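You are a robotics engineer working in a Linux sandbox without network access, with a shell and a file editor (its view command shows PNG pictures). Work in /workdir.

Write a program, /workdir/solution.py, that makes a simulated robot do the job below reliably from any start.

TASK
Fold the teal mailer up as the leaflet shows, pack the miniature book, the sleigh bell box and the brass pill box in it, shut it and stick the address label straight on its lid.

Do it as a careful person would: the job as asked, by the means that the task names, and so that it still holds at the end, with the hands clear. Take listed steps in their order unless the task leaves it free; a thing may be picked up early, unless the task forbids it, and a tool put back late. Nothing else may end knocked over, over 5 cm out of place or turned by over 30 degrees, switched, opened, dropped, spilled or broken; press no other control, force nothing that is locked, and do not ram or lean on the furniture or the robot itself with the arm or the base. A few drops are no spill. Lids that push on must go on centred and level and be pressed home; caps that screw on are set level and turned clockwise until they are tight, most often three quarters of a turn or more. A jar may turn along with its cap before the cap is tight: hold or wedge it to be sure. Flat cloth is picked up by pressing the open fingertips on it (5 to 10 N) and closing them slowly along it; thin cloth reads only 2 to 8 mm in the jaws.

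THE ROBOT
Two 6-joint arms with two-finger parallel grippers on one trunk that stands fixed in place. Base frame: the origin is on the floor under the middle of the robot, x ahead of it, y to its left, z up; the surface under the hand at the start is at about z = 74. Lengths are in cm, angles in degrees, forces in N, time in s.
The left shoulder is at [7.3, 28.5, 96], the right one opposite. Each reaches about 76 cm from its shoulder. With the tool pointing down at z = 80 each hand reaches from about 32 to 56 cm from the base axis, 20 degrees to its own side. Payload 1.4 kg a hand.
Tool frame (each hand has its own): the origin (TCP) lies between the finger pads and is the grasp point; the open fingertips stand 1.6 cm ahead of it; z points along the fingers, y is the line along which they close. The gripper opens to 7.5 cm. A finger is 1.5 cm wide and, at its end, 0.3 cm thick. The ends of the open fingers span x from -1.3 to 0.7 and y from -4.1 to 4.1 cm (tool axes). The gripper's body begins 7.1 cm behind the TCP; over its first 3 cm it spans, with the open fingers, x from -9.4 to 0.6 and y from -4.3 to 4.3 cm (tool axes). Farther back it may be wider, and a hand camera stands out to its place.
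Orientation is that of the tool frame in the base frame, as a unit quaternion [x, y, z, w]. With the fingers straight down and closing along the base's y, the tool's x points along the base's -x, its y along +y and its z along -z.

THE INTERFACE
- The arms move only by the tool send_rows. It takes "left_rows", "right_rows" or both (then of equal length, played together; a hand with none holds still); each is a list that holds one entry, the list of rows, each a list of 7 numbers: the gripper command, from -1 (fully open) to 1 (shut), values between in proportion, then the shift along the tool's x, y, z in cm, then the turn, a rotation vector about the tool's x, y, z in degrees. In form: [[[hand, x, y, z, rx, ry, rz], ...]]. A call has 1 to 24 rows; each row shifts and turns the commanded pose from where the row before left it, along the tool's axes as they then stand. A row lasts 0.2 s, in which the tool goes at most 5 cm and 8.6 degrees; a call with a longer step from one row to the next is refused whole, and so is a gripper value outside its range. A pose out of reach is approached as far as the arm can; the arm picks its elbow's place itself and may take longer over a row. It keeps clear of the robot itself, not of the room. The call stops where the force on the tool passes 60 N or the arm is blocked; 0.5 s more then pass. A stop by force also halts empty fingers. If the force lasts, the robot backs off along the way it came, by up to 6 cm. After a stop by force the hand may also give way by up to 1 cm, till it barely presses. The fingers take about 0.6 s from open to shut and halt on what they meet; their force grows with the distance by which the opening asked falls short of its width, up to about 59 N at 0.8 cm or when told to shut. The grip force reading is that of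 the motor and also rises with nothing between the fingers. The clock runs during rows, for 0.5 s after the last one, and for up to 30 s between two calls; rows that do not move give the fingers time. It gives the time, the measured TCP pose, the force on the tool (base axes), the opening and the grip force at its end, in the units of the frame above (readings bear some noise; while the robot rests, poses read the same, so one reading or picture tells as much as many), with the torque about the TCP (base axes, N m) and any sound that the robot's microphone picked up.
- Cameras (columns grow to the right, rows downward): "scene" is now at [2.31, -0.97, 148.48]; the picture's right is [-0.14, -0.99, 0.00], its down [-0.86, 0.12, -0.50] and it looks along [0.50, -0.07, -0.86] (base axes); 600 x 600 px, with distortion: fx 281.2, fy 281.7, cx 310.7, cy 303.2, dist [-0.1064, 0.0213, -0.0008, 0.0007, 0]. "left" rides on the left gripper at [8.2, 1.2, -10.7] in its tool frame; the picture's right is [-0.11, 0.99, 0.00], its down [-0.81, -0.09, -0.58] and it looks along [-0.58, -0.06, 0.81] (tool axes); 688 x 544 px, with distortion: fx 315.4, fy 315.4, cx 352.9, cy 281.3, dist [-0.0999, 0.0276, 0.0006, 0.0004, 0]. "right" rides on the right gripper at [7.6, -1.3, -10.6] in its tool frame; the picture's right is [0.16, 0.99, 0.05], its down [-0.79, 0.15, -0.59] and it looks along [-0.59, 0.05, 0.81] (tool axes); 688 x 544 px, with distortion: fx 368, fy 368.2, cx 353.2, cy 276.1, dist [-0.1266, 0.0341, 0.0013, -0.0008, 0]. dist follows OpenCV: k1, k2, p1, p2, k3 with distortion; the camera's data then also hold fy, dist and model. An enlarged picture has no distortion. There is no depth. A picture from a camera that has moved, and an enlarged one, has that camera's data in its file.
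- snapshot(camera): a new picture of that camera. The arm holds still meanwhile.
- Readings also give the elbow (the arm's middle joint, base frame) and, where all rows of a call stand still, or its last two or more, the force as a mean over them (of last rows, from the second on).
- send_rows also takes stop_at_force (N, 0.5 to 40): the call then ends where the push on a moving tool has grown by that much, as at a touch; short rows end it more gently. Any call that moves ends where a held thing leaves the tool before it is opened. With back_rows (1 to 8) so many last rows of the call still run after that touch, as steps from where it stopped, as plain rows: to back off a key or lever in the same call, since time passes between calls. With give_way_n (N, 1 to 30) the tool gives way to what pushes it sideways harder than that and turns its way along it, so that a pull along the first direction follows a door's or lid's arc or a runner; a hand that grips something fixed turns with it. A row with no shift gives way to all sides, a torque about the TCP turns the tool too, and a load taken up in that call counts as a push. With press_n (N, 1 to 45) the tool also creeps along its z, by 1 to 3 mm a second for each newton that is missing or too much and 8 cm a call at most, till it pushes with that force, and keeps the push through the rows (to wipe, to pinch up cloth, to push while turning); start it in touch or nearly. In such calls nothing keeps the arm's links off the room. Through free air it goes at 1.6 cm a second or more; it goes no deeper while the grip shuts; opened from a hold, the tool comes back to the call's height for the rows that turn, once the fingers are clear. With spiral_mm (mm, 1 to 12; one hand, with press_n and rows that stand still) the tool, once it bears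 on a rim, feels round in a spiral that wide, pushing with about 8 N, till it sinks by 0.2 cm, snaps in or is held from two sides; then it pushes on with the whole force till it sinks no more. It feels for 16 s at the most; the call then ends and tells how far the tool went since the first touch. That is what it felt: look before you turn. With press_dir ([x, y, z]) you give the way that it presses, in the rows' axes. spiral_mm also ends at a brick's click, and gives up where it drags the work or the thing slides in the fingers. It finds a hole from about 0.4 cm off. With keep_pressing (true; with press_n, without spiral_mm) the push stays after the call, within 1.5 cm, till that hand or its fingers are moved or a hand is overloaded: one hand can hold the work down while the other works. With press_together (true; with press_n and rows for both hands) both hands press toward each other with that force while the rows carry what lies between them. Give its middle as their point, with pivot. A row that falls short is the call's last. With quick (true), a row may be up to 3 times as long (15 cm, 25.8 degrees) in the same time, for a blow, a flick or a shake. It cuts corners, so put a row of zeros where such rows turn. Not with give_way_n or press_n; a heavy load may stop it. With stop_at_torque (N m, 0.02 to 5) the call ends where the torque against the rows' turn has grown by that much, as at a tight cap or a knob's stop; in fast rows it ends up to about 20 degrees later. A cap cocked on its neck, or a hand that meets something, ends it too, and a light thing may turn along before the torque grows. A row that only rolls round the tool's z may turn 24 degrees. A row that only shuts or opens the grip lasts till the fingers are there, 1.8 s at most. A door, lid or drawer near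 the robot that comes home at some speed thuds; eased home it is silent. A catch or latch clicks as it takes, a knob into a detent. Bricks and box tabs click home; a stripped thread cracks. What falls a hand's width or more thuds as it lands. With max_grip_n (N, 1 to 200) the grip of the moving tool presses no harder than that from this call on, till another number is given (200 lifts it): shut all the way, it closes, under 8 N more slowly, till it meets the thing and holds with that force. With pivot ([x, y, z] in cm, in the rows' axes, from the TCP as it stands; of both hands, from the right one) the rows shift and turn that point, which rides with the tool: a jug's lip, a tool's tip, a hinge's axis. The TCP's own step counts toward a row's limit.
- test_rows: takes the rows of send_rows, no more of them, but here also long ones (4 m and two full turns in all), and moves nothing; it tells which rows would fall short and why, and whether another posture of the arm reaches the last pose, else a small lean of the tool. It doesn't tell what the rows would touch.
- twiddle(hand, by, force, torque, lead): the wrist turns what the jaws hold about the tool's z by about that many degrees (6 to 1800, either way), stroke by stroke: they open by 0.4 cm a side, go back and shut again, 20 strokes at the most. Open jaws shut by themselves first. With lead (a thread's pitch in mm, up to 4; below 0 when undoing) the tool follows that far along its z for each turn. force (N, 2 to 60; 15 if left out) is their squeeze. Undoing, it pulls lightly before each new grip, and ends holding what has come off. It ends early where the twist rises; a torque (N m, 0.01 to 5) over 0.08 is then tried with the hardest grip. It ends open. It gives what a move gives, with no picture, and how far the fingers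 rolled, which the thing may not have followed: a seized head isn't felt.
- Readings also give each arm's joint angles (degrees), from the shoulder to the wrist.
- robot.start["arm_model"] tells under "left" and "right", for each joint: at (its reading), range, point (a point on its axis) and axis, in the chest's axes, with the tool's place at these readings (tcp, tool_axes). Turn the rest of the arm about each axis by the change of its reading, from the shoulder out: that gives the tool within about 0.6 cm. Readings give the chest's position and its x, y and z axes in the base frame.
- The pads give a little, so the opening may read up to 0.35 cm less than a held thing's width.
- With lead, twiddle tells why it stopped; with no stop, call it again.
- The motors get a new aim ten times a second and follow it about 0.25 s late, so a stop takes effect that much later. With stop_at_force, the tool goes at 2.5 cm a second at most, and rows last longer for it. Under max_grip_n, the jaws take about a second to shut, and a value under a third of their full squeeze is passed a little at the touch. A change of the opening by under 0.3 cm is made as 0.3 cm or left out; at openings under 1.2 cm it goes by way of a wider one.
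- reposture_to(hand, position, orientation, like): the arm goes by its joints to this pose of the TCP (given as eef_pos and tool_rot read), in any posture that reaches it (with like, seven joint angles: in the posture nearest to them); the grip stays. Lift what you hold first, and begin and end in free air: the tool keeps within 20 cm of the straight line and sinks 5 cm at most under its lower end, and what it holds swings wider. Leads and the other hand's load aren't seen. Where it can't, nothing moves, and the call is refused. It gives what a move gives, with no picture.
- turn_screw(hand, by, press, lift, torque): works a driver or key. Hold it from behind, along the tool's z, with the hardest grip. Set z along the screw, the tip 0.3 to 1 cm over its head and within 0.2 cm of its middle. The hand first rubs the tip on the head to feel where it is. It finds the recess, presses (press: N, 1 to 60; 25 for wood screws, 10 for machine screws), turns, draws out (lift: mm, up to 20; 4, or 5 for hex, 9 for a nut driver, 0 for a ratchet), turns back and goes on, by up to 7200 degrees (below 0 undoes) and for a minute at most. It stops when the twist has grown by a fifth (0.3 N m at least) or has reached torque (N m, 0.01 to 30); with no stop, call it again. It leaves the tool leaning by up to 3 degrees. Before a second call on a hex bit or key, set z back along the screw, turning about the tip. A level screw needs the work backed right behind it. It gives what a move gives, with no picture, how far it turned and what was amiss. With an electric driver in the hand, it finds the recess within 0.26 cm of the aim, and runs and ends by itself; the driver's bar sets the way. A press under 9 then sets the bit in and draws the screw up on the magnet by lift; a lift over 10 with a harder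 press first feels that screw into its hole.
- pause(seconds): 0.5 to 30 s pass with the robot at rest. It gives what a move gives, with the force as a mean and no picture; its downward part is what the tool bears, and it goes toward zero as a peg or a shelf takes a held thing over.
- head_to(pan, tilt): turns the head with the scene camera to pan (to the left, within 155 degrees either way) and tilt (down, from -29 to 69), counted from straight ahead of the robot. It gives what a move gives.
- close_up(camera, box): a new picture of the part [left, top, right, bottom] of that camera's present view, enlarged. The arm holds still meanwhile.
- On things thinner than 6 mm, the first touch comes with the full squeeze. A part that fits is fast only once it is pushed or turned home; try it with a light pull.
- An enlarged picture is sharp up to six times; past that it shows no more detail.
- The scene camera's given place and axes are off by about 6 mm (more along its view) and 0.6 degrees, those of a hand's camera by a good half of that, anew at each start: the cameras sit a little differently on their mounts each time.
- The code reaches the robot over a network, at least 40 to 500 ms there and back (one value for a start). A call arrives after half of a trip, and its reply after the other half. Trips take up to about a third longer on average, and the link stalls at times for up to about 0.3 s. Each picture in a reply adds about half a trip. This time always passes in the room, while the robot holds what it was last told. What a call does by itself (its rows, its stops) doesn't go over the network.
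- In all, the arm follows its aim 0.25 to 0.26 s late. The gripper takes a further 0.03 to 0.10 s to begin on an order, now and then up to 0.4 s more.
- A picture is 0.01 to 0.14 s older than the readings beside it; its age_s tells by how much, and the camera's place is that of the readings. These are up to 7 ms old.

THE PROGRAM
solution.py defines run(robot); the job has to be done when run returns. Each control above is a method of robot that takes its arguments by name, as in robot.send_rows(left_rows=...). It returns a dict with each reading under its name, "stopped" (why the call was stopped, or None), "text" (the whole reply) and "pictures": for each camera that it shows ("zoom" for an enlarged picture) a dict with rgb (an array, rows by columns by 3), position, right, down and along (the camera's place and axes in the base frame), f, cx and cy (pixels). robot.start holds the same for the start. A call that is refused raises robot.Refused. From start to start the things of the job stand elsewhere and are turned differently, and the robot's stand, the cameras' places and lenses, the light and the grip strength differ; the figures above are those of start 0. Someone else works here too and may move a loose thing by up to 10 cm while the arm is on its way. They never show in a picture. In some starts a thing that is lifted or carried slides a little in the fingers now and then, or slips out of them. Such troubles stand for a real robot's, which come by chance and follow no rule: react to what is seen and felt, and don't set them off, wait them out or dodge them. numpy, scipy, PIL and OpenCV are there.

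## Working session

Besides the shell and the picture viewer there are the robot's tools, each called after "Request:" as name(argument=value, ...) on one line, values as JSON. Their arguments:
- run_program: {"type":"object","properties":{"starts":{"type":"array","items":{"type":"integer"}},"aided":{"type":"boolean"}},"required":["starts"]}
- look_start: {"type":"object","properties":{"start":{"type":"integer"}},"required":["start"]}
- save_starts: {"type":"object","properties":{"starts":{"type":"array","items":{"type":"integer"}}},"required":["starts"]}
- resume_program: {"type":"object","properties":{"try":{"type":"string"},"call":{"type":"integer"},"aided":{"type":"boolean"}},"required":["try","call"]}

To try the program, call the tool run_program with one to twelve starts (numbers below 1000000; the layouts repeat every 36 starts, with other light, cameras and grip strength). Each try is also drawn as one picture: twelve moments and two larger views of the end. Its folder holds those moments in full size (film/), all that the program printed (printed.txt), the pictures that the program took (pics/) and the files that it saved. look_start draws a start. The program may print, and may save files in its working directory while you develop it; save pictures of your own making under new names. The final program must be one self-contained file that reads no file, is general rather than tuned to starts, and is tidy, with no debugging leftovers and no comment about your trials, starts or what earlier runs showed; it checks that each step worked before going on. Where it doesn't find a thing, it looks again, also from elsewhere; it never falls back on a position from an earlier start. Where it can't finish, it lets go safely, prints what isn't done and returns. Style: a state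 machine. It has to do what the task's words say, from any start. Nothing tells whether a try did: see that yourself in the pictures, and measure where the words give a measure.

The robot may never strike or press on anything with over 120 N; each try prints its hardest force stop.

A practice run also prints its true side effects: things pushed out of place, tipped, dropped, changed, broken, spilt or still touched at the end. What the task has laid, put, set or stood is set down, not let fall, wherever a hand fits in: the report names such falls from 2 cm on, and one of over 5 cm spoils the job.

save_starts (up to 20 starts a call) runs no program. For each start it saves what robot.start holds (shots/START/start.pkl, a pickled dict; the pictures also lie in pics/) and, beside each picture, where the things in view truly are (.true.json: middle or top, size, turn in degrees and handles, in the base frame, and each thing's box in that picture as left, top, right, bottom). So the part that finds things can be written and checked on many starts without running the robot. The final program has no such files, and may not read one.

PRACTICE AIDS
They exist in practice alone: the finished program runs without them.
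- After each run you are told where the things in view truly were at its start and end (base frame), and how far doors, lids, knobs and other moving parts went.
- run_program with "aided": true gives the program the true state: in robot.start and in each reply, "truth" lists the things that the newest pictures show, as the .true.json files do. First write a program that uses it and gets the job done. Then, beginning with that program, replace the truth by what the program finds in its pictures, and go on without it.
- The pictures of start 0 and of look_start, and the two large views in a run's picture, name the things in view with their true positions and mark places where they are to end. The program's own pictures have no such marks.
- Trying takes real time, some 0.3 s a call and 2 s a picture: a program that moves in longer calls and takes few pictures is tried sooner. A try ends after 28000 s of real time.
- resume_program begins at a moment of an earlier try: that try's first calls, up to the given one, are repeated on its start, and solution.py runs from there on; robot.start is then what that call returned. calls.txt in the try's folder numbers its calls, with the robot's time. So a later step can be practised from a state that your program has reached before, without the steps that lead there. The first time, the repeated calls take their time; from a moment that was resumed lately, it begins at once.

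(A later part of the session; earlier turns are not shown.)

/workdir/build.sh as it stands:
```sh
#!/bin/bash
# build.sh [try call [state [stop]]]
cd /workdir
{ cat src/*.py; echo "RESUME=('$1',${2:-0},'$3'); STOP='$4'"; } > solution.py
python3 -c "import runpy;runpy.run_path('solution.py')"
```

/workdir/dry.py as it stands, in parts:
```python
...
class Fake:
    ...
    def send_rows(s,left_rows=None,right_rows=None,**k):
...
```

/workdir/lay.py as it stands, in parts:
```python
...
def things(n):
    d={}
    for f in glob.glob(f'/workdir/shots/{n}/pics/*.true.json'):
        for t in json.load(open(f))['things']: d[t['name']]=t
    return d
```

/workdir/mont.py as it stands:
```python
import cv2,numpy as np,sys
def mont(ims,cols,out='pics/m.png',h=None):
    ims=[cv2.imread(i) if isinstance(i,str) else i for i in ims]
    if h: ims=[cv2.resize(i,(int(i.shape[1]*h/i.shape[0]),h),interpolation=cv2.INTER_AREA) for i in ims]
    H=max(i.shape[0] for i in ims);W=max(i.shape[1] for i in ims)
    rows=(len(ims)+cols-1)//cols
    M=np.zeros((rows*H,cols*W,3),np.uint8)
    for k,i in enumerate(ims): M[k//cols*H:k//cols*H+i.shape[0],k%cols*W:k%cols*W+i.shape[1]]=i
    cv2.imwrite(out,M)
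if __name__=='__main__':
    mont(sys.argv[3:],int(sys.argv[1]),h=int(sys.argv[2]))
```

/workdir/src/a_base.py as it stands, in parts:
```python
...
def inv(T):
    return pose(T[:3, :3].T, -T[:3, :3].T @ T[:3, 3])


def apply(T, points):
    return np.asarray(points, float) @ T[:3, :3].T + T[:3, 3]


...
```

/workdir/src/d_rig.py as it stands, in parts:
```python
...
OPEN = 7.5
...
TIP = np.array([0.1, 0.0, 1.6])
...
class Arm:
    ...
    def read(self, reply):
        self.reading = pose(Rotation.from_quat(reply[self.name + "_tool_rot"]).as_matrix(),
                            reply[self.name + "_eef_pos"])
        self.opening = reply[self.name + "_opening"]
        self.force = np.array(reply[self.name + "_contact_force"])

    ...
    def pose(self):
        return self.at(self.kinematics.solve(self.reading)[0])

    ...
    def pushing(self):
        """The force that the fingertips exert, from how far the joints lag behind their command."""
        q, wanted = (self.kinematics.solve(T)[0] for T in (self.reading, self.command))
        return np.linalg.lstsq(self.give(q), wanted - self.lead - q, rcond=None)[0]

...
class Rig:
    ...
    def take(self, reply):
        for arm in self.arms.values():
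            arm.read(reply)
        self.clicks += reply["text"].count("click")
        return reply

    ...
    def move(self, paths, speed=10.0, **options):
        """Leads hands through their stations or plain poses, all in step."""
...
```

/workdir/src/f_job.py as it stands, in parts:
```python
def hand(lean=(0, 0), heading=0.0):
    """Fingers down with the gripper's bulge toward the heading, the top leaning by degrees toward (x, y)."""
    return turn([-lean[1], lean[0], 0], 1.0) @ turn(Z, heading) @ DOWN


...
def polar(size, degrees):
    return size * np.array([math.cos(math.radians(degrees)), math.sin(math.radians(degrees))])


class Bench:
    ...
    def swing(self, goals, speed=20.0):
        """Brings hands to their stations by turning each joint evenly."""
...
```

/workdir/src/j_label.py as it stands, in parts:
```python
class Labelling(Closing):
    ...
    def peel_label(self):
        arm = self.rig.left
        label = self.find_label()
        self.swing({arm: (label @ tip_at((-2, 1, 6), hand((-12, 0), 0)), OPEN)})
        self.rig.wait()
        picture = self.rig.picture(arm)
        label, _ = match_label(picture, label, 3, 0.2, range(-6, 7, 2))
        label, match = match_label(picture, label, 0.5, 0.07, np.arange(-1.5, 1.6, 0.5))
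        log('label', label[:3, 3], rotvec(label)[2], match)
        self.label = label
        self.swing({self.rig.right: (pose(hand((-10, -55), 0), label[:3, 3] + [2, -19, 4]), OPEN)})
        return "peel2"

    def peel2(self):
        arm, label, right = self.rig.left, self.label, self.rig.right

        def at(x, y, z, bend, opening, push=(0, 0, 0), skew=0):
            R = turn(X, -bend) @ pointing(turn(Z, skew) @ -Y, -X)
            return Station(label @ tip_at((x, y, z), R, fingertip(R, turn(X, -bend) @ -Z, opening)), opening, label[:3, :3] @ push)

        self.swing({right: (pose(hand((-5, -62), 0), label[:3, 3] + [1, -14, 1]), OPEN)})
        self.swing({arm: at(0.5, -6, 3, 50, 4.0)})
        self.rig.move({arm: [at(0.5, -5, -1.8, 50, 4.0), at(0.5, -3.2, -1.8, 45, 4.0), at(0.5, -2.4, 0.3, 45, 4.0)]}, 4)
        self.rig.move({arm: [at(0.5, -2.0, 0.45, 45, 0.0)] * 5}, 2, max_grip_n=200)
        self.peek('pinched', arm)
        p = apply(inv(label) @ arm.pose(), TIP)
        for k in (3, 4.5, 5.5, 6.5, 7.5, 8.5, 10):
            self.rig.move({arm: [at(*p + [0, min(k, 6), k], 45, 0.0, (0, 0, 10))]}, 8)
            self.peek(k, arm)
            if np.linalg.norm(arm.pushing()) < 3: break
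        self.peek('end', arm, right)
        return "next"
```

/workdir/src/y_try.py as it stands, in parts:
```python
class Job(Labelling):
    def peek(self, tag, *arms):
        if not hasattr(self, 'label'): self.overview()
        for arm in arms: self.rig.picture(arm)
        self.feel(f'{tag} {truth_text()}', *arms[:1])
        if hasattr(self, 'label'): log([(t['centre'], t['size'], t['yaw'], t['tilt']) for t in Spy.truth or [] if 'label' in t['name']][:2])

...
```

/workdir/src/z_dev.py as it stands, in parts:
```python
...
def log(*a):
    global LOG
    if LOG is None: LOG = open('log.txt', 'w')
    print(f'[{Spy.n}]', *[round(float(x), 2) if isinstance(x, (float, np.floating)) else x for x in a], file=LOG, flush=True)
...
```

```bash
cd /workdir && ./ll
```

```text
11:35:04
runs/055_start15
[74] STATE peel2 cpu 0.35
[80] pinched   | [-33.88  -7.27   7.84] [-0.2  3.2 -1.8] 0.02 [-8.6 39.1]
[80] [([44.6, 35.9, 82.8], -89.0, 0), ([48.3, 35.9, 78.0], -89.0, 0)]
[82] 3   | [-34.27  -4.83  10.78] [-0.6  6.1  6.7] 0.02 [-8.2 38.7]
[82] [([46.7, 35.9, 84.6], -89.0, 14), ([49.4, 35.9, 79.3], -89.0, 14)]
[84] 4.5   | [-34.47  -3.62  11.9 ] [-0.1  4.7  8. ] 0.02 [-8.6 38.3]
[84] [([47.8, 35.8, 85.3], -89.0, 21), ([49.9, 35.9, 79.9], -89.0, 21)]
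[86] 5.5   | [-34.8   -2.59  12.66] [-0.3  2.5  9.9] 0.02 [-8.5 38.1]
[86] [([48.8, 35.9, 85.8], -89.0, 27), ([50.5, 35.9, 80.3], -89.0, 27)]
[88] 6.5   | [-34.77  -2.42  12.99] [-0.3  1.8 11.9] 0.02 [-8.3 37. ]
[88] [([48.9, 35.9, 85.9], -89.0, 29), ([50.3, 35.9, 80.4], -89.0, 29)]
[90] 7.5   | [-34.75  -2.68  13.06] [-0.1 -2.6 16. ] 0.02 [-8.4 36.2]
[90] [([48.6, 35.8, 85.9], -88.0, 29), ([50.1, 35.9, 80.4], -88.0, 29)]
[92] 8.5   | [-34.65  -2.95  13.33] [ 0.  -4.5 18.6] 0.02 [-8.4 35.3]
[92] [([48.3, 35.8, 86.1], -88.0, 31), ([49.5, 35.9, 80.5], -88.0, 31)]
[94] 10   | [-34.49  -3.46  14.26] [ 0.1 -2.4 18.7] 0.02 [-8.2 34. ]
[94] [([47.5, 35.8, 86.5], -88.0, 42), ([47.7, 35.8, 81.0], -88.0, 42)]
[96] end   | [-34.49  -3.46  14.26] [ 0.1 -2.4 18.7] 0.02 [-8.2 34. ]
[96] [([47.5, 35.8, 86.5], -88.0, 42), ([47.7, 35.8, 81.0], -88.0, 42)]
[97] END next
```

```bash
cd /workdir && python3 - <<'E'
s=open('src/j_label.py').read()
i=s.index("        for k in (3, 4.5")
s=s[:i]+'''        self.rig.move({arm: [at(*p, 45, 0.0, (0, 0, 7))]}, 8)
        up = arm.command[:3, :3].T @ label[:3, :3] @ (0, 0, 10)
        self.rig.take(self.rig.robot.send_rows(left_rows=[[[1, *up, 0, 0, 0]]], quick=True))
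        self.peek('end', arm, right)
        log(arm.force)
        return "next"
'''
open('src/j_label.py','w').write(s)
E
./build.sh 046_start15 74 peel2 next
```

```text
(no output)
```

Request:
resume_program(try="046_start15", call=74, aided=true)

```text
start 15: the program ran to its end; ended at 130 s after 11 calls; force stops 0; side effects: order label is still touched; picture: runs/056_start15/film.png
truly, at the start (base frame, cm): teal mailer middle [42.3, 0.6, 74.4], turned -102.0 degrees; miniature book middle [30.2, -32.8, 75.7], turned 15.0 degrees; teal mailer inside top [42.7, 0.6, 74.5], turned -102.0 degrees; sleigh bell box middle [31.5, -45.4, 75.8], turned -6.0 degrees; brass pill box middle [34.5, -39.5, 75.7], turned -63.0 degrees; address label middle [44.6, 35.9, 81.7], turned -89.0 degrees; order tray middle [32.0, -39.6, 74.9], turned -169.0 degrees; teal mailer right inner wall middle [38.1, -18.8, 74.4], turned to 0.0 degrees (shut 90.0, open 0.0); label feeder middle [48.3, 35.9, 78.0], turned -89.0 degrees; teal mailer right wall top middle [38.8, -15.5, 74.4], turned to 0.0 degrees (shut 90.0, open 0.0); teal mailer right front ear middle [31.0, -9.3, 74.4], turned to -0.0 degrees (shut 90.0, open 0.0); teal mailer right outer wall middle [39.6, -12.1, 74.4], turned to -0.0 degrees (shut 90.0, open 0.0); teal mailer left inner wall middle [46.5, 20.1, 74.4], turned to 0.0 degrees (shut 90.0, open 0.0); teal mailer right back ear middle [48.5, -13.1, 74.4], turned to 0.0 degrees (shut 90.0, open 0.0); teal mailer left front ear middle [36.2, 14.4, 74.4], turned to -0.0 degrees (shut 90.0, open 0.0); mailing carton left flap middle [62.1, 33.3, 83.6], turned to 7.0 degrees (shut -90.0, open 60.0)
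truly, at the end (base frame, cm): teal mailer middle [42.3, 0.6, 74.4], turned -102.0 degrees; miniature book middle [30.2, -32.8, 75.7], turned 15.0 degrees; teal mailer inside top [42.7, 0.6, 74.5], turned -102.0 degrees; sleigh bell box middle [31.5, -45.4, 75.8], turned -6.0 degrees; brass pill box middle [34.5, -39.5, 75.7], turned -63.0 degrees; address label middle [46.1, 36.4, 93.6], turned -90.0 degrees; teal mailer left inner wall middle [46.5, 20.1, 74.4], turned to 0.0 degrees (shut 90.0, open 0.0); teal mailer left wall top middle [45.8, 16.8, 74.4], turned to 0.0 degrees (shut 90.0, open 0.0); teal mailer left outer wall middle [45.1, 13.4, 74.4], turned to -0.0 degrees (shut 90.0, open 0.0); teal mailer left front ear middle [36.2, 14.4, 74.4], turned to -0.0 degrees (shut 90.0, open 0.0); teal mailer left back ear middle [53.6, 10.6, 74.4], turned to 0.0 degrees (shut 90.0, open 0.0); label feeder middle [37.2, 35.9, 78.0], turned -89.0 degrees; mailing carton front flap middle [62.3, 22.5, 84.0], turned to 6.0 degrees (shut -90.0, open 60.0); mailing carton left flap middle [62.1, 33.3, 83.6], turned to 7.0 degrees (shut -90.0, open 60.0); teal mailer left lid wing middle [62.3, 7.6, 74.4], turned to 0.0 degrees (shut 90.0, open 0.0); mailing carton middle [67.5, 26.6, 77.3], turned -52.0 degrees
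truly, parts that move: teal mailer right inner wall turns from 90 (shut) to 0 (open) degrees: 0 at the start, 0 to 0 on the way, 0 at the end; teal mailer right wall top turns from 90 (shut) to 0 (open) degrees: 0 at the start, 0 to 0 on the way, 0 at the end; teal mailer right front ear turns from 90 (shut) to 0 (open) degrees: -0 at the start, -0 to -0 on the way, -0 at the end; teal mailer right outer wall turns from 90 (shut) to 0 (open) degrees: -0 at the start, -0 to -0 on the way, -0 at the end; teal mailer left inner wall turns from 90 (shut) to 0 (open) degrees: 0 at the start, 0 to 0 on the way, 0 at the end; teal mailer right back ear turns from 90 (shut) to 0 (open) degrees: 0 at the start, 0 to 0 on the way, 0 at the end; teal mailer left front ear turns from 90 (shut) to 0 (open) degrees: -0 at the start, -0 to -0 on the way, -0 at the end; mailing carton left flap turns from -90 (shut) to 60 (open) degrees: 7 at the start, 7 to 7 on the way, 7 at the end
```

```bash
cd /workdir && ./ll
```

```text
11:36:40
runs/056_start15
[74] STATE peel2 cpu 0.36
[80] pinched   | [-33.88  -7.27   7.84] [-0.2  3.2 -1.8] 0.02 [-8.6 39.1]
[80] [([44.6, 35.9, 82.8], -89.0, 0), ([48.3, 35.9, 78.0], -89.0, 0)]
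[84] end   | [-34.84  -5.38  21.02] [ -3.5 121.4 -56. ] 0.02 [-10.2  44.3]
[84] [([46.3, 36.4, 93.9], -90.0, 33), ([37.2, 35.9, 78.0], -89.0, 0)]
[84] [-2.1 -2.  -4.7]
[85] END next
```

```bash
cd /workdir && python3 - <<'E'
import cv2,numpy as np
from mont import mont
g=lambda x:(255*(x/255.)**0.55).astype(np.uint8)
R='runs/055_start15/'
mont([g(cv2.imread(f)) for f in (R+'p080_l.jpg',R+'p092_l.jpg',R+'p096_r.jpg','runs/052_start15/p118_r.jpg','runs/052_start15/p117_l.jpg','runs/056_start15/p083_l.jpg')],3,h=480)
E
```

```text
(no output)
```

View /workdir/pics/m.png

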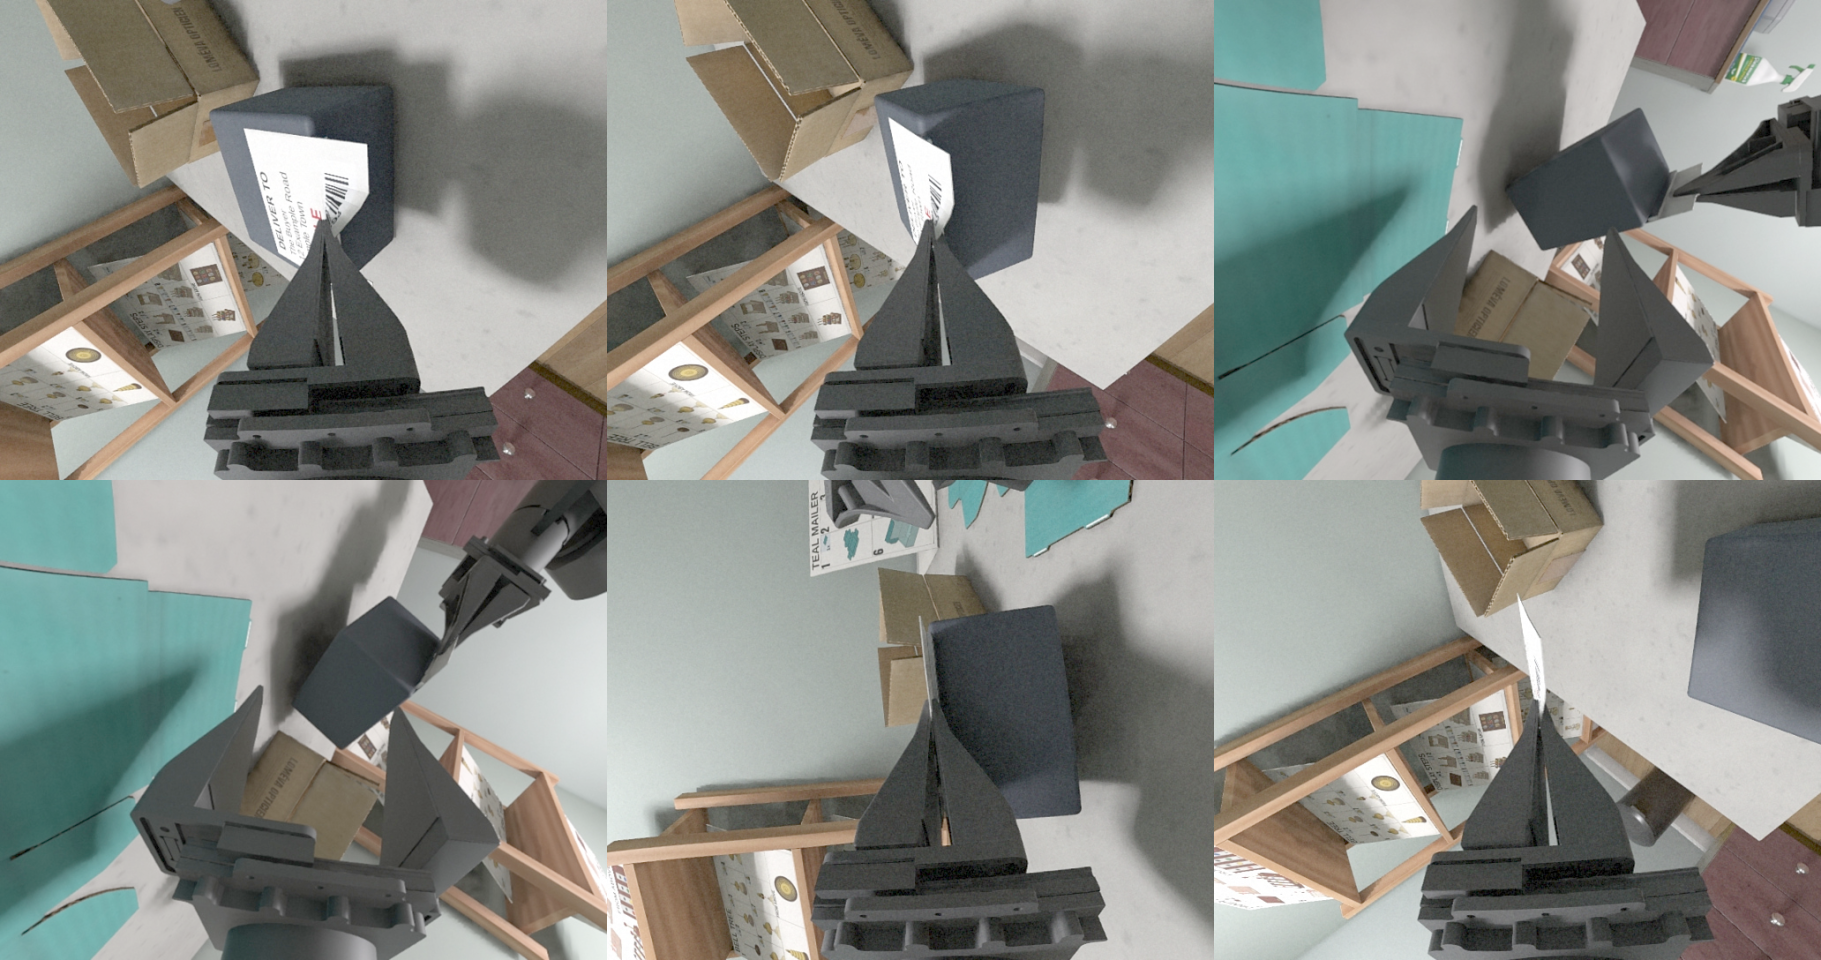

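```bash
cd /workdir && python3 - <<'E'
s=open('src/j_label.py').read()
i=s.index("        self.rig.move({arm: [at(*p, 45, 0.0, (0, 0, 7))]}, 8)")
s=s[:i]+'''        for k in (5, 7, 8.5, 10, 11.5, 13, 15):
            self.rig.move({arm: [at(*p + [0, min(k, 7), k], min(45 + 2 * k, 68), 0.0, (0, 0, 10))]}, 8)
            self.peek(k, arm)
            if np.linalg.norm(arm.pushing()) < 3: break
        self.peek('end', arm, right)
        return "next"
'''
open('src/j_label.py','w').write(s)
E
./build.sh 046_start15 74 peel2 next
```

```text
(no output)
```

Request:
resume_program(try="046_start15", call=74, aided=true)

```text
start 15: the program ran to its end; ended at 140 s after 23 calls; force stops 0; side effects: order label feed tipped; order label is still touched; picture: runs/057_start15/film.png
truly, at the start (base frame, cm): teal mailer middle [42.3, 0.6, 74.4], turned -102.0 degrees; miniature book middle [30.2, -32.8, 75.7], turned 15.0 degrees; teal mailer inside top [42.7, 0.6, 74.5], turned -102.0 degrees; sleigh bell box middle [31.5, -45.4, 75.8], turned -6.0 degrees; brass pill box middle [34.5, -39.5, 75.7], turned -63.0 degrees; address label middle [44.6, 35.9, 81.7], turned -89.0 degrees; order tray middle [32.0, -39.6, 74.9], turned -169.0 degrees; teal mailer right inner wall middle [38.1, -18.8, 74.4], turned to 0.0 degrees (shut 90.0, open 0.0); label feeder middle [48.3, 35.9, 78.0], turned -89.0 degrees; teal mailer right wall top middle [38.8, -15.5, 74.4], turned to 0.0 degrees (shut 90.0, open 0.0); teal mailer right front ear middle [31.0, -9.3, 74.4], turned to -0.0 degrees (shut 90.0, open 0.0); teal mailer right outer wall middle [39.6, -12.1, 74.4], turned to -0.0 degrees (shut 90.0, open 0.0); teal mailer left inner wall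 middle [46.5, 20.1, 74.4], turned to 0.0 degrees (shut 90.0, open 0.0); teal mailer right back ear middle [48.5, -13.1, 74.4], turned to 0.0 degrees (shut 90.0, open 0.0); teal mailer left front ear middle [36.2, 14.4, 74.4], turned to -0.0 degrees (shut 90.0, open 0.0); mailing carton left flap middle [62.1, 33.3, 83.6], turned to 7.0 degrees (shut -90.0, open 60.0)
truly, at the end (base frame, cm): teal mailer middle [42.3, 0.6, 74.4], turned -102.0 degrees; miniature book middle [30.2, -32.8, 75.7], turned 15.0 degrees; teal mailer inside top [42.7, 0.6, 74.5], turned -102.0 degrees; sleigh bell box middle [31.5, -45.4, 75.8], turned -6.0 degrees; brass pill box middle [34.5, -39.5, 75.7], turned -63.0 degrees; address label middle [48.3, 36.3, 90.4], turned -88.0 degrees; teal mailer left inner wall middle [46.5, 20.1, 74.4], turned to 0.0 degrees (shut 90.0, open 0.0); teal mailer left wall top middle [45.8, 16.8, 74.4], turned to 0.0 degrees (shut 90.0, open 0.0); label feeder middle [47.3, 36.3, 85.0], turned -88.0 degrees; teal mailer left outer wall middle [45.1, 13.4, 74.4], turned to -0.0 degrees (shut 90.0, open 0.0); teal mailer left front ear middle [36.2, 14.4, 74.4], turned to -0.0 degrees (shut 90.0, open 0.0); teal mailer left back ear middle [53.6, 10.6, 74.4], turned to 0.0 degrees (shut 90.0, open 0.0); mailing carton front flap middle [62.3, 22.5, 84.0], turned to 6.0 degrees (shut -90.0, open 60.0); mailing carton left flap middle [62.1, 33.3, 83.6], turned to 7.0 degrees (shut -90.0, open 60.0); teal mailer left lid wing middle [62.3, 7.6, 74.4], turned to 0.0 degrees (shut 90.0, open 0.0); teal mailer front wall middle [33.5, 2.6, 74.4], turned to 0.0 degrees (shut 90.0, open 0.0)
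truly, parts that move: teal mailer right inner wall turns from 90 (shut) to 0 (open) degrees: 0 at the start, 0 to 0 on the way, 0 at the end; teal mailer right wall top turns from 90 (shut) to 0 (open) degrees: 0 at the start, 0 to 0 on the way, 0 at the end; teal mailer right front ear turns from 90 (shut) to 0 (open) degrees: -0 at the start, -0 to -0 on the way, -0 at the end; teal mailer right outer wall turns from 90 (shut) to 0 (open) degrees: -0 at the start, -0 to -0 on the way, -0 at the end; teal mailer left inner wall turns from 90 (shut) to 0 (open) degrees: 0 at the start, 0 to 0 on the way, 0 at the end; teal mailer right back ear turns from 90 (shut) to 0 (open) degrees: 0 at the start, 0 to 0 on the way, 0 at the end; teal mailer left front ear turns from 90 (shut) to 0 (open) degrees: -0 at the start, -0 to -0 on the way, -0 at the end; mailing carton left flap turns from -90 (shut) to 60 (open) degrees: 7 at the start, 7 to 7 on the way, 7 at the end
```

```bash
cd /workdir && ./ll
```

```text
11:39:21
runs/057_start15
[74] STATE peel2 cpu 0.32
[80] pinched   | [-33.87  -7.37   7.96] [-0.   5.5 -4.1] 0.02 [-8.7 39.4]
[80] [([44.6, 35.9, 82.8], -89.0, 0), ([48.3, 35.9, 78.0], -89.0, 0)]
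[82] 5   | [-34.88  -3.18  12.64] [0.  2.4 8.9] 0.02 [-7.1 31. ]
[82] [([48.3, 35.9, 85.8], -89.0, 25), ([50.1, 35.9, 80.1], -89.0, 25)]
[84] 7   | [-35.16  -1.44  13.67] [-0.1 -1.1 13.2] 0.02 [-6.1 26.9]
[84] [([49.8, 35.9, 86.3], -89.0, 33), ([50.9, 35.9, 80.6], -89.0, 33)]
[86] 8.5   | [-35.19  -1.66  14.21] [-0.2 -2.2 16.8] 0.02 [-5.4 22.8]
[86] [([49.5, 35.9, 86.6], -88.0, 37), ([50.2, 36.0, 80.8], -88.0, 37)]
[88] 10   | [-35.08  -2.54  14.98] [-0.6  0.4 17.8] 0.02 [-4.2 17.5]
[88] [([48.2, 36.0, 86.7], -88.0, 52), ([47.5, 36.0, 81.2], -88.0, 52)]
[90] 11.5   | [-35.11  -2.94  15.52] [-0.3 -0.3 21.5] 0.02 [-3.8 13.5]
[90] [([47.7, 36.3, 87.1], -88.0, 55), ([46.7, 36.3, 81.7], -88.0, 55)]
[92] 13   | [-35.19  -2.61  16.76] [-0.3 -1.1 22.6] 0.02 [-3.9 13.5]
[92] [([47.9, 36.3, 88.3], -88.0, 58), ([46.7, 36.3, 82.9], -88.0, 58)]
[94] 15   | [-35.23  -2.36  18.84] [-0.3 -0.8 22.2] 0.02 [-3.8 13.6]
[94] [([48.3, 36.3, 90.4], -88.0, 56), ([47.2, 36.3, 85.0], -88.0, 56)]
[96] end   | [-35.23  -2.36  18.84] [-0.3 -0.8 22.2] 0.02 [-3.8 13.6]
[96] [([48.3, 36.3, 90.4], -88.0, 56), ([47.2, 36.3, 85.0], -88.0, 56)]
[97] END next
```

```bash
cd /workdir && python3 - <<'E'
s=open('src/j_label.py').read()
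i=s.index("        self.rig.move({arm: [at(0.5, -2.0, 0.45, 45, 0.0)] * 5}")
s=s[:i]+'''        self.rig.move({arm: [at(0.3, -2.0, 0.55, 45, 0.6)] * 4}, 2, max_grip_n=200)
        self.peek('around', arm)
        self.rig.move({arm: [at(0.3, -2.1, 0.9, 45, 0.0), at(0.3, -2.4, 2.5, 45, 0.0)]}, 2)
        self.peek('lifted', arm)
        if np.linalg.norm(arm.pushing()) > 3:
            p = apply(inv(label) @ arm.pose(), TIP)
            for push in (-10, -25, -40, -52):
                self.rig.move({arm: [at(*p, 45, 0.0, (0, 0, push))] * 2}, 2)
                self.peek(push, arm)
                self.rig.move({arm: [at(*p, 45, 0.0, (0, 0, 6))] * 2}, 2)
                self.peek(6, arm)
                if np.linalg.norm(arm.pushing()) < 2: break
        self.peek('end', arm, right)
        return "next"
'''
open('src/j_label.py','w').write(s)
E
./build.sh 046_start15 74 peel2 next
```

```text
(no output)
```

Request:
resume_program(try="046_start15", call=74, aided=true)

```text
start 15: the program ran to its end; ended at 146 s after 17 calls; force stops 0; side effects: order label is still touched; picture: runs/058_start15/film.png
truly, at the start (base frame, cm): teal mailer middle [42.3, 0.6, 74.4], turned -102.0 degrees; miniature book middle [30.2, -32.8, 75.7], turned 15.0 degrees; teal mailer inside top [42.7, 0.6, 74.5], turned -102.0 degrees; sleigh bell box middle [31.5, -45.4, 75.8], turned -6.0 degrees; brass pill box middle [34.5, -39.5, 75.7], turned -63.0 degrees; address label middle [44.6, 35.9, 81.7], turned -89.0 degrees; order tray middle [32.0, -39.6, 74.9], turned -169.0 degrees; teal mailer right inner wall middle [38.1, -18.8, 74.4], turned to 0.0 degrees (shut 90.0, open 0.0); label feeder middle [48.3, 35.9, 78.0], turned -89.0 degrees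; teal mailer right wall top middle [38.8, -15.5, 74.4], turned to 0.0 degrees (shut 90.0, open 0.0); teal mailer right front ear middle [31.0, -9.3, 74.4], turned to -0.0 degrees (shut 90.0, open 0.0); teal mailer right outer wall middle [39.6, -12.1, 74.4], turned to -0.0 degrees (shut 90.0, open 0.0); teal mailer left inner wall middle [46.5, 20.1, 74.4], turned to 0.0 degrees (shut 90.0, open 0.0); teal mailer right back ear middle [48.5, -13.1, 74.4], turned to 0.0 degrees (shut 90.0, open 0.0); teal mailer left front ear middle [36.2, 14.4, 74.4], turned to -0.0 degrees (shut 90.0, open 0.0); mailing carton left flap middle [62.1, 33.3, 83.6], turned to 7.0 degrees (shut -90.0, open 60.0)
truly, at the end (base frame, cm): teal mailer middle [42.3, 0.6, 74.4], turned -102.0 degrees; miniature book middle [30.2, -32.8, 75.7], turned 15.0 degrees; teal mailer inside top [42.7, 0.6, 74.5], turned -102.0 degrees; sleigh bell box middle [31.5, -45.4, 75.8], turned -6.0 degrees; brass pill box middle [34.5, -39.5, 75.7], turned -63.0 degrees; address label middle [43.3, 35.8, 82.8], turned -88.0 degrees; teal mailer left inner wall middle [46.5, 20.1, 74.4], turned to 0.0 degrees (shut 90.0, open 0.0); teal mailer left wall top middle [45.8, 16.8, 74.4], turned to 0.0 degrees (shut 90.0, open 0.0); label feeder middle [46.6, 36.0, 78.0], turned -88.0 degrees; teal mailer left outer wall middle [45.1, 13.4, 74.4], turned to -0.0 degrees (shut 90.0, open 0.0); teal mailer left front ear middle [36.2, 14.4, 74.4], turned to -0.0 degrees (shut 90.0, open 0.0); teal mailer left back ear middle [53.6, 10.6, 74.4], turned to 0.0 degrees (shut 90.0, open 0.0); mailing carton front flap middle [62.3, 22.5, 84.0], turned to 6.0 degrees (shut -90.0, open 60.0); mailing carton left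 flap middle [62.1, 33.3, 83.6], turned to 7.0 degrees (shut -90.0, open 60.0); teal mailer left lid wing middle [62.3, 7.6, 74.4], turned to 0.0 degrees (shut 90.0, open 0.0); teal mailer front wall middle [33.5, 2.6, 74.4], turned to 0.0 degrees (shut 90.0, open 0.0)
truly, parts that move: teal mailer right inner wall turns from 90 (shut) to 0 (open) degrees: 0 at the start, 0 to 0 on the way, 0 at the end; teal mailer right wall top turns from 90 (shut) to 0 (open) degrees: 0 at the start, 0 to 0 on the way, 0 at the end; teal mailer right front ear turns from 90 (shut) to 0 (open) degrees: -0 at the start, -0 to -0 on the way, -0 at the end; teal mailer right outer wall turns from 90 (shut) to 0 (open) degrees: -0 at the start, -0 to -0 on the way, -0 at the end; teal mailer left inner wall turns from 90 (shut) to 0 (open) degrees: 0 at the start, 0 to 0 on the way, 0 at the end; teal mailer right back ear turns from 90 (shut) to 0 (open) degrees: 0 at the start, 0 to 0 on the way, 0 at the end; teal mailer left front ear turns from 90 (shut) to 0 (open) degrees: -0 at the start, -0 to -0 on the way, -0 at the end; mailing carton left flap turns from -90 (shut) to 60 (open) degrees: 7 at the start, 7 to 7 on the way, 7 at the end
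```

```bash
cd /workdir && ./ll
```

```text
11:41:16
runs/058_start15
[74] STATE peel2 cpu 0.37
[80] around   | [-33.89  -7.21   8.04] [-0.4  2.5 -1.9] 0.63 [-8.2 39.3]
[80] [([45.0, 35.8, 82.8], -89.0, 0), ([48.3, 35.9, 78.0], -89.0, 0)]
[82] lifted   | [-33.67  -8.66   8.19] [-0.2 -3.1  6.5] 0.02 [-8.2 36.4]
[82] [([43.7, 35.8, 82.9], -89.0, 0), ([46.9, 36.0, 78.0], -89.0, 0)]
[84] -10   | [-33.75  -9.13   7.61] [ 0.8 -0.8 -8.6] 0.02 [-9.6 38.5]
[84] [([43.5, 35.8, 82.8], -88.0, 0), ([46.8, 35.9, 78.0], -88.0, 0)]
[86] 6   | [-33.51  -8.74   8.11] [ 0.1 -0.3  6.2] 0.02 [-9.  39.4]
[86] [([43.5, 35.8, 82.8], -88.0, 0), ([46.8, 36.0, 78.0], -88.0, 0)]
[88] -25   | [-33.68  -9.81   6.6 ] [  1.3  -4.4 -20. ] 0.02 [-9.4 37.1]
[88] [([43.5, 35.8, 82.8], -88.0, 0), ([46.8, 36.0, 78.0], -88.0, 0)]
[90] 6   | [-33.6   -8.76   8.06] [ 0.1 -0.5  6.1] 0.02 [-9.  39.5]
[90] [([43.5, 35.8, 82.8], -88.0, 0), ([46.8, 36.0, 78.0], -88.0, 0)]
[91] TEXT ["left hand out of reach, approached as far as the arm can: row 18 (row 18: the arm would meet the robot's body; short by 1.4 cm and 3.0 degrees)", 'stops so fa
[91] Traceback (most recent call last):
  File "solution.py", line 1486, in run
    state = getattr(job, state)()
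  File "solution.py", line 1402, in peel2
    self.rig.move({arm: [at(*p, 45, 0.0, (0, 0, push))] * 2}, 2)
  File "solution.py", line 372, in move
    return self.follow({arm: track[1:] for arm, track in tracks.items()}, options)
  File "solution.py", line 395, in follow
    raise Trouble(f"a move was cut short ({reply['stopped']})")
<run_path>.Trouble: a move was cut short (stopped in row 19 (left hand): the arm was blocked; the commanded pose is now the measured one)
```

```bash
cd /workdir && python3 - <<'E'
s=open('src/j_label.py').read()
i=s.index("        self.rig.move({arm: [at(0.5, -5, -1.8, 50, 4.0)")
s=s[:i]+'''        b = 58

        def on_bar(w, opening, push):
            return at(0.3, *np.array([-2.2, 0]) + polar(w / math.tan(math.radians(b)), -b), b, w, push)._replace(opening=opening)

        self.rig.move({arm: [at(0.3, -5, -1.8, 50, 4.0), at(0.3, -3.2, -1.5, b, 4.0), on_bar(2.0, 2.0, (0, 0, 0)), on_bar(1.2, 1.2, (0, 2, -2)), on_bar(0.7, 0.7, (0, 4, -4))]}, 2)
        self.peek('around', arm, right)
        self.rig.move({arm: [on_bar(0.55, 0.0, (0, 4, -6))] * 8}, 2, max_grip_n=200)
        self.peek('squeezed', arm, right)
        self.rig.move({arm: [at(0.3, -2.1, 0.9, b, 0.0), at(0.3, -2.0, 2.2, b, 0.0)]}, 2)
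        self.peek('end', arm, right)
        return "next"
'''
open('src/j_label.py','w').write(s)
E
./build.sh 046_start15 74 peel2 next
```

```text
(no output)
```

Request:
resume_program(try="046_start15", call=74, aided=true)

```text
start 15: the program ran to its end; ended at 136 s after 14 calls; force stops 0; side effects: order label is still touched; picture: runs/059_start15/film.png
truly, at the start (base frame, cm): teal mailer middle [42.3, 0.6, 74.4], turned -102.0 degrees; miniature book middle [30.2, -32.8, 75.7], turned 15.0 degrees; teal mailer inside top [42.7, 0.6, 74.5], turned -102.0 degrees; sleigh bell box middle [31.5, -45.4, 75.8], turned -6.0 degrees; brass pill box middle [34.5, -39.5, 75.7], turned -63.0 degrees; address label middle [44.6, 35.9, 81.7], turned -89.0 degrees; order tray middle [32.0, -39.6, 74.9], turned -169.0 degrees; teal mailer right inner wall middle [38.1, -18.8, 74.4], turned to 0.0 degrees (shut 90.0, open 0.0); label feeder middle [48.3, 35.9, 78.0], turned -89.0 degrees; teal mailer right wall top middle [38.8, -15.5, 74.4], turned to 0.0 degrees (shut 90.0, open 0.0); teal mailer right front ear middle [31.0, -9.3, 74.4], turned to -0.0 degrees (shut 90.0, open 0.0); teal mailer right outer wall middle [39.6, -12.1, 74.4], turned to -0.0 degrees (shut 90.0, open 0.0); teal mailer left inner wall middle [46.5, 20.1, 74.4], turned to 0.0 degrees (shut 90.0, open 0.0); teal mailer right back ear middle [48.5, -13.1, 74.4], turned to 0.0 degrees (shut 90.0, open 0.0); teal mailer left front ear middle [36.2, 14.4, 74.4], turned to -0.0 degrees (shut 90.0, open 0.0); mailing carton left flap middle [62.1, 33.3, 83.6], turned to 7.0 degrees (shut -90.0, open 60.0)
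truly, at the end (base frame, cm): teal mailer middle [42.3, 0.6, 74.4], turned -102.0 degrees; miniature book middle [30.2, -32.8, 75.7], turned 15.0 degrees; teal mailer inside top [42.7, 0.6, 74.5], turned -102.0 degrees; sleigh bell box middle [31.5, -45.4, 75.8], turned -6.0 degrees; brass pill box middle [34.5, -39.5, 75.7], turned -63.0 degrees; address label middle [43.8, 35.7, 83.1], turned -88.0 degrees; teal mailer left inner wall middle [46.5, 20.1, 74.4], turned to 0.0 degrees (shut 90.0, open 0.0); label feeder middle [46.9, 35.9, 78.0], turned -88.0 degrees; teal mailer left wall top middle [45.8, 16.8, 74.4], turned to 0.0 degrees (shut 90.0, open 0.0); teal mailer left outer wall middle [45.1, 13.4, 74.4], turned to -0.0 degrees (shut 90.0, open 0.0); teal mailer left front ear middle [36.2, 14.4, 74.4], turned to -0.0 degrees (shut 90.0, open 0.0); teal mailer left back ear middle [53.6, 10.6, 74.4], turned to 0.0 degrees (shut 90.0, open 0.0); mailing carton front flap middle [62.3, 22.5, 84.0], turned to 6.0 degrees (shut -90.0, open 60.0); mailing carton left flap middle [62.1, 33.3, 83.6], turned to 7.0 degrees (shut -90.0, open 60.0); teal mailer left lid wing middle [62.3, 7.6, 74.4], turned to 0.0 degrees (shut 90.0, open 0.0); teal mailer front wall middle [33.5, 2.6, 74.4], turned to 0.0 degrees (shut 90.0, open 0.0)
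truly, parts that move: teal mailer right inner wall turns from 90 (shut) to 0 (open) degrees: 0 at the start, 0 to 0 on the way, 0 at the end; teal mailer right wall top turns from 90 (shut) to 0 (open) degrees: 0 at the start, 0 to 0 on the way, 0 at the end; teal mailer right front ear turns from 90 (shut) to 0 (open) degrees: -0 at the start, -0 to -0 on the way, -0 at the end; teal mailer right outer wall turns from 90 (shut) to 0 (open) degrees: -0 at the start, -0 to -0 on the way, -0 at the end; teal mailer left inner wall turns from 90 (shut) to 0 (open) degrees: 0 at the start, 0 to 0 on the way, 0 at the end; teal mailer right back ear turns from 90 (shut) to 0 (open) degrees: 0 at the start, 0 to 0 on the way, 0 at the end; teal mailer left front ear turns from 90 (shut) to 0 (open) degrees: -0 at the start, -0 to -0 on the way, -0 at the end; mailing carton left flap turns from -90 (shut) to 60 (open) degrees: 7 at the start, 7 to 7 on the way, 7 at the end
```

```bash
cd /workdir && ./ll
```

```text
11:43:19
runs/059_start15
[74] STATE peel2 cpu 0.35
[78] TEXT ['stopped in row 24 (left hand): the held thing left the tool; the commanded pose is now the measured one']
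[81] around   | [-34.64  -6.84   7.49] [-0.1  5.8 -5.9] 0.75 [-7.7 29.6]
[81] [([45.1, 35.8, 82.9], -89.0, 0), ([48.4, 35.9, 78.0], -89.0, 0)]
[84] squeezed   | [-34.67  -6.82   7.49] [-0.1  4.5 -6.6] 0.02 [-7.9 29.8]
[84] [([45.3, 35.8, 83.0], -89.0, 0), ([48.4, 35.9, 78.0], -89.0, 0)]
[87] end   | [-34.26  -8.34   8.  ] [ 1.4 -3.6  7.8] 0.02 [-7.6 26.4]
[87] [([43.8, 35.7, 83.1], -88.0, 0), ([46.9, 35.9, 78.0], -88.0, 0)]
[88] END next
```

```bash
cd /workdir && python3 - <<'E'
import cv2,numpy as np
from mont import mont
g=lambda x:(255*(x/255.)**0.55).astype(np.uint8)
R='runs/059_start15/'
z=lambda f,x,y,h:g(cv2.resize(cv2.imread(R+f)[y-h:y+h,x-h:x+h],(480,480),interpolation=cv2.INTER_CUBIC))
mont([z('p080_l.jpg',370,270,80),z('p083_l.jpg',370,270,80),z('p081_r.jpg',450,170,80),z('p084_r.jpg',450,170,80)],4)
E
```

```text
(no output)
```

View /workdir/pics/m.png

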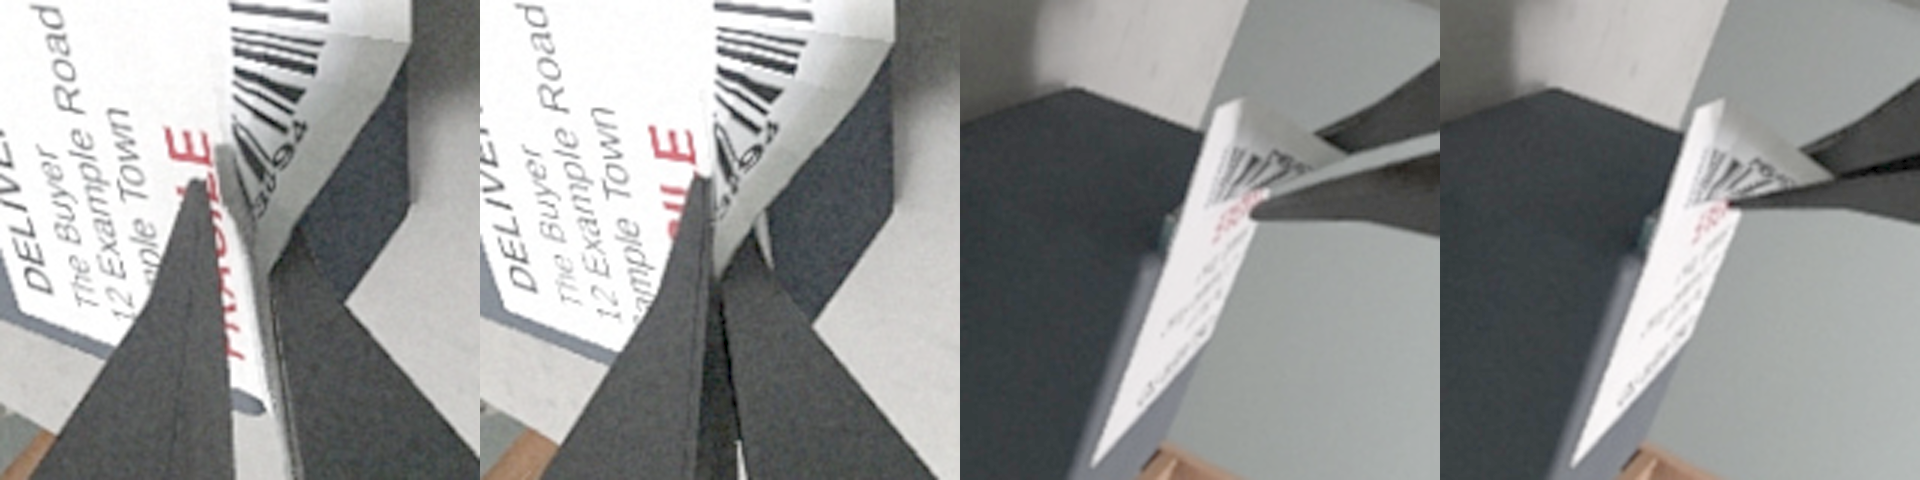

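```bash
cd /workdir && cat lay.py && python3 - <<'E'
from lay import things
for n in range(36):
    t=things(n)
    g=lambda k:(t[k]['centre'][:2],t[k]['yaw']) if k in t else None
    print(n,'M',g('teal mailer'),'L',g('address label'),'T',g('order tray'),'C',g('mailing carton'))
E
```

```text
import json,glob
def things(n):
    d={}
    for f in glob.glob(f'/workdir/shots/{n}/pics/*.true.json'):
        for t in json.load(open(f))['things']: d[t['name']]=t
    return d
0 M ([48.0, -1.3], -130.0) L ([55.2, 33.2], -88.0) T ([37.8, -45.6], 41.0) C None
1 M ([34.4, -1.8], -120.0) L ([47.0, 32.3], -102.0) T ([27.2, -41.9], 51.0) C None
2 M ([29.7, -0.2], -109.0) L ([25.1, 30.8], -85.0) T ([30.2, -38.5], -162.0) C ([54.2, 35.9], 13.0)
3 M ([39.1, -5.6], -85.0) L ([41.8, 37.1], -105.0) T ([41.8, -36.0], -91.0) C None
4 M ([43.5, 1.5], -99.0) L ([43.8, 37.4], -122.0) T ([45.2, -36.2], 26.0) C None
5 M ([42.1, 12.0], -112.0) L ([37.4, 43.3], -101.0) T None C None
6 M ([43.9, 19.7], 171.0) L ([37.2, 44.4], -67.0) T ([38.2, -26.2], -101.0) C None
7 M ([28.2, -2.6], -85.0) L ([25.7, 36.3], -50.0) T ([44.9, -37.0], -82.0) C ([54.7, 37.3], 169.0)
8 M ([38.1, 2.9], -105.0) L ([34.5, 36.9], -72.0) T None C None
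9 M ([37.5, 16.5], -110.0) L ([30.4, 53.8], -59.0) T ([36.9, -21.0], -123.0) C None
10 M ([26.7, -8.4], -93.0) L ([36.2, 25.1], -76.0) T ([34.8, -45.5], -8.0) C None
11 M ([30.4, 18.1], -47.0) L ([28.2, 50.5], -83.0) T None C None
12 M ([45.2, -8.8], -98.0) L ([53.9, 27.0], -119.0) T ([50.8, -45.1], -87.0) C None
13 M ([36.5, 8.8], -85.0) L ([25.7, 47.9], -94.0) T None C None
14 M ([34.9, 10.5], -55.0) L ([34.0, 52.7], -112.0) T None C None
15 M ([42.3, 0.6], -102.0) L ([44.6, 35.9], -89.0) T ([32.0, -39.6], -169.0) C None
16 M ([33.3, -6.0], -167.0) L ([29.8, 24.6], -68.0) T ([31.1, -45.4], -124.0) C None
17 M ([43.6, 1.6], -71.0) L ([30.4, 40.3], -85.0) T ([43.7, -35.4], -105.0) C None
18 M ([44.9, 12.5], -109.0) L ([43.8, 49.6], -99.0) T ([49.9, -27.9], 41.0) C None
19 M ([45.7, 5.7], -163.0) L ([47.6, 36.2], -121.0) T ([33.8, -37.3], -2.0) C None
20 M ([45.1, -0.3], -69.0) L ([35.0, 37.6], -113.0) T ([49.2, -34.7], -92.0) C ([63.9, 29.8], -71.0)
21 M ([48.6, -0.7], -158.0) L ([45.2, 32.2], -58.0) T ([35.2, -37.1], -12.0) C None
22 M ([42.6, 4.6], -129.0) L ([37.5, 41.3], -112.0) T ([52.6, -35.0], 98.0) C ([63.6, 38.5], 77.0)
23 M ([37.4, 14.6], -42.0) L ([25.6, 51.1], -83.0) T None C None
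24 M ([41.0, 4.7], -130.0) L ([36.9, 43.3], -95.0) T ([39.0, -33.8], -10.0) C None
25 M ([30.0, 2.3], -87.0) L ([25.4, 41.8], -66.0) T None C None
26 M ([35.4, -6.1], -82.0) L ([31.7, 37.3], -88.0) T None C None
27 M ([35.8, -9.4], -91.0) L ([43.4, 26.1], -50.0) T None C None
28 M ([47.7, -5.0], -110.0) L ([51.1, 36.4], -71.0) T None C None
29 M ([38.4, -2.0], -72.0) L ([38.7, 34.6], -67.0) T ([52.9, -39.4], 27.0) C None
30 M ([46.1, 16.1], -76.0) L ([32.1, 45.2], -84.0) T ([46.4, -25.3], 30.0) C None
31 M ([34.9, 12.3], -100.0) L ([22.6, 49.5], -87.0) T ([43.8, -17.6], -73.0) C None
32 M ([32.7, 4.3], -97.0) L ([34.0, 35.4], -96.0) T None C None
33 M ([37.6, -5.7], -124.0) L ([40.1, 33.0], -78.0) T ([32.7, -40.6], -1.0) C None
34 M ([33.9, -9.7], -120.0) L ([35.8, 23.8], -127.0) T None C None
35 M ([34.4, 3.1], -84.0) L ([35.6, 40.6], -105.0) T ([36.0, -30.0], -92.0) C None
```

```bash
cd /workdir && python3 - <<'E'
s=open('src/j_label.py').read()
i=s.index("        self.swing({right: (pose(hand((-5, -62)")
s=s[:i]+'''        self.swing({arm: at(0.3, -6, 3, 60, 4.0)})
        self.rig.move({arm: [at(0.3, -5.5, -1.5, 60, 4.0), at(0.3, -3.2, -1.5, 55, 4.0), at(0.3, -2.4, 0.3, 55, 4.0)]}, 4)
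        self.rig.move({arm: [at(0.3, -2.0, 0.7, 55, 0.0)] * 5}, 2, max_grip_n=200)
        self.peek('pinched', arm)
        self.rig.move({arm: [at(0.3, -2.6, 3.0, 55, 0.0)]}, 2)
        self.peek('end', arm)
        return "next"

    try1 = peel_label
'''
s=s.replace("        self.swing({self.rig.right: (pose(hand((-10, -55), 0), label[:3, 3] + [2, -19, 4]), OPEN)})\n","")
open('src/j_label.py','w').write(s)
E
./build.sh x 0 '' next
```

```text
(no output)
```

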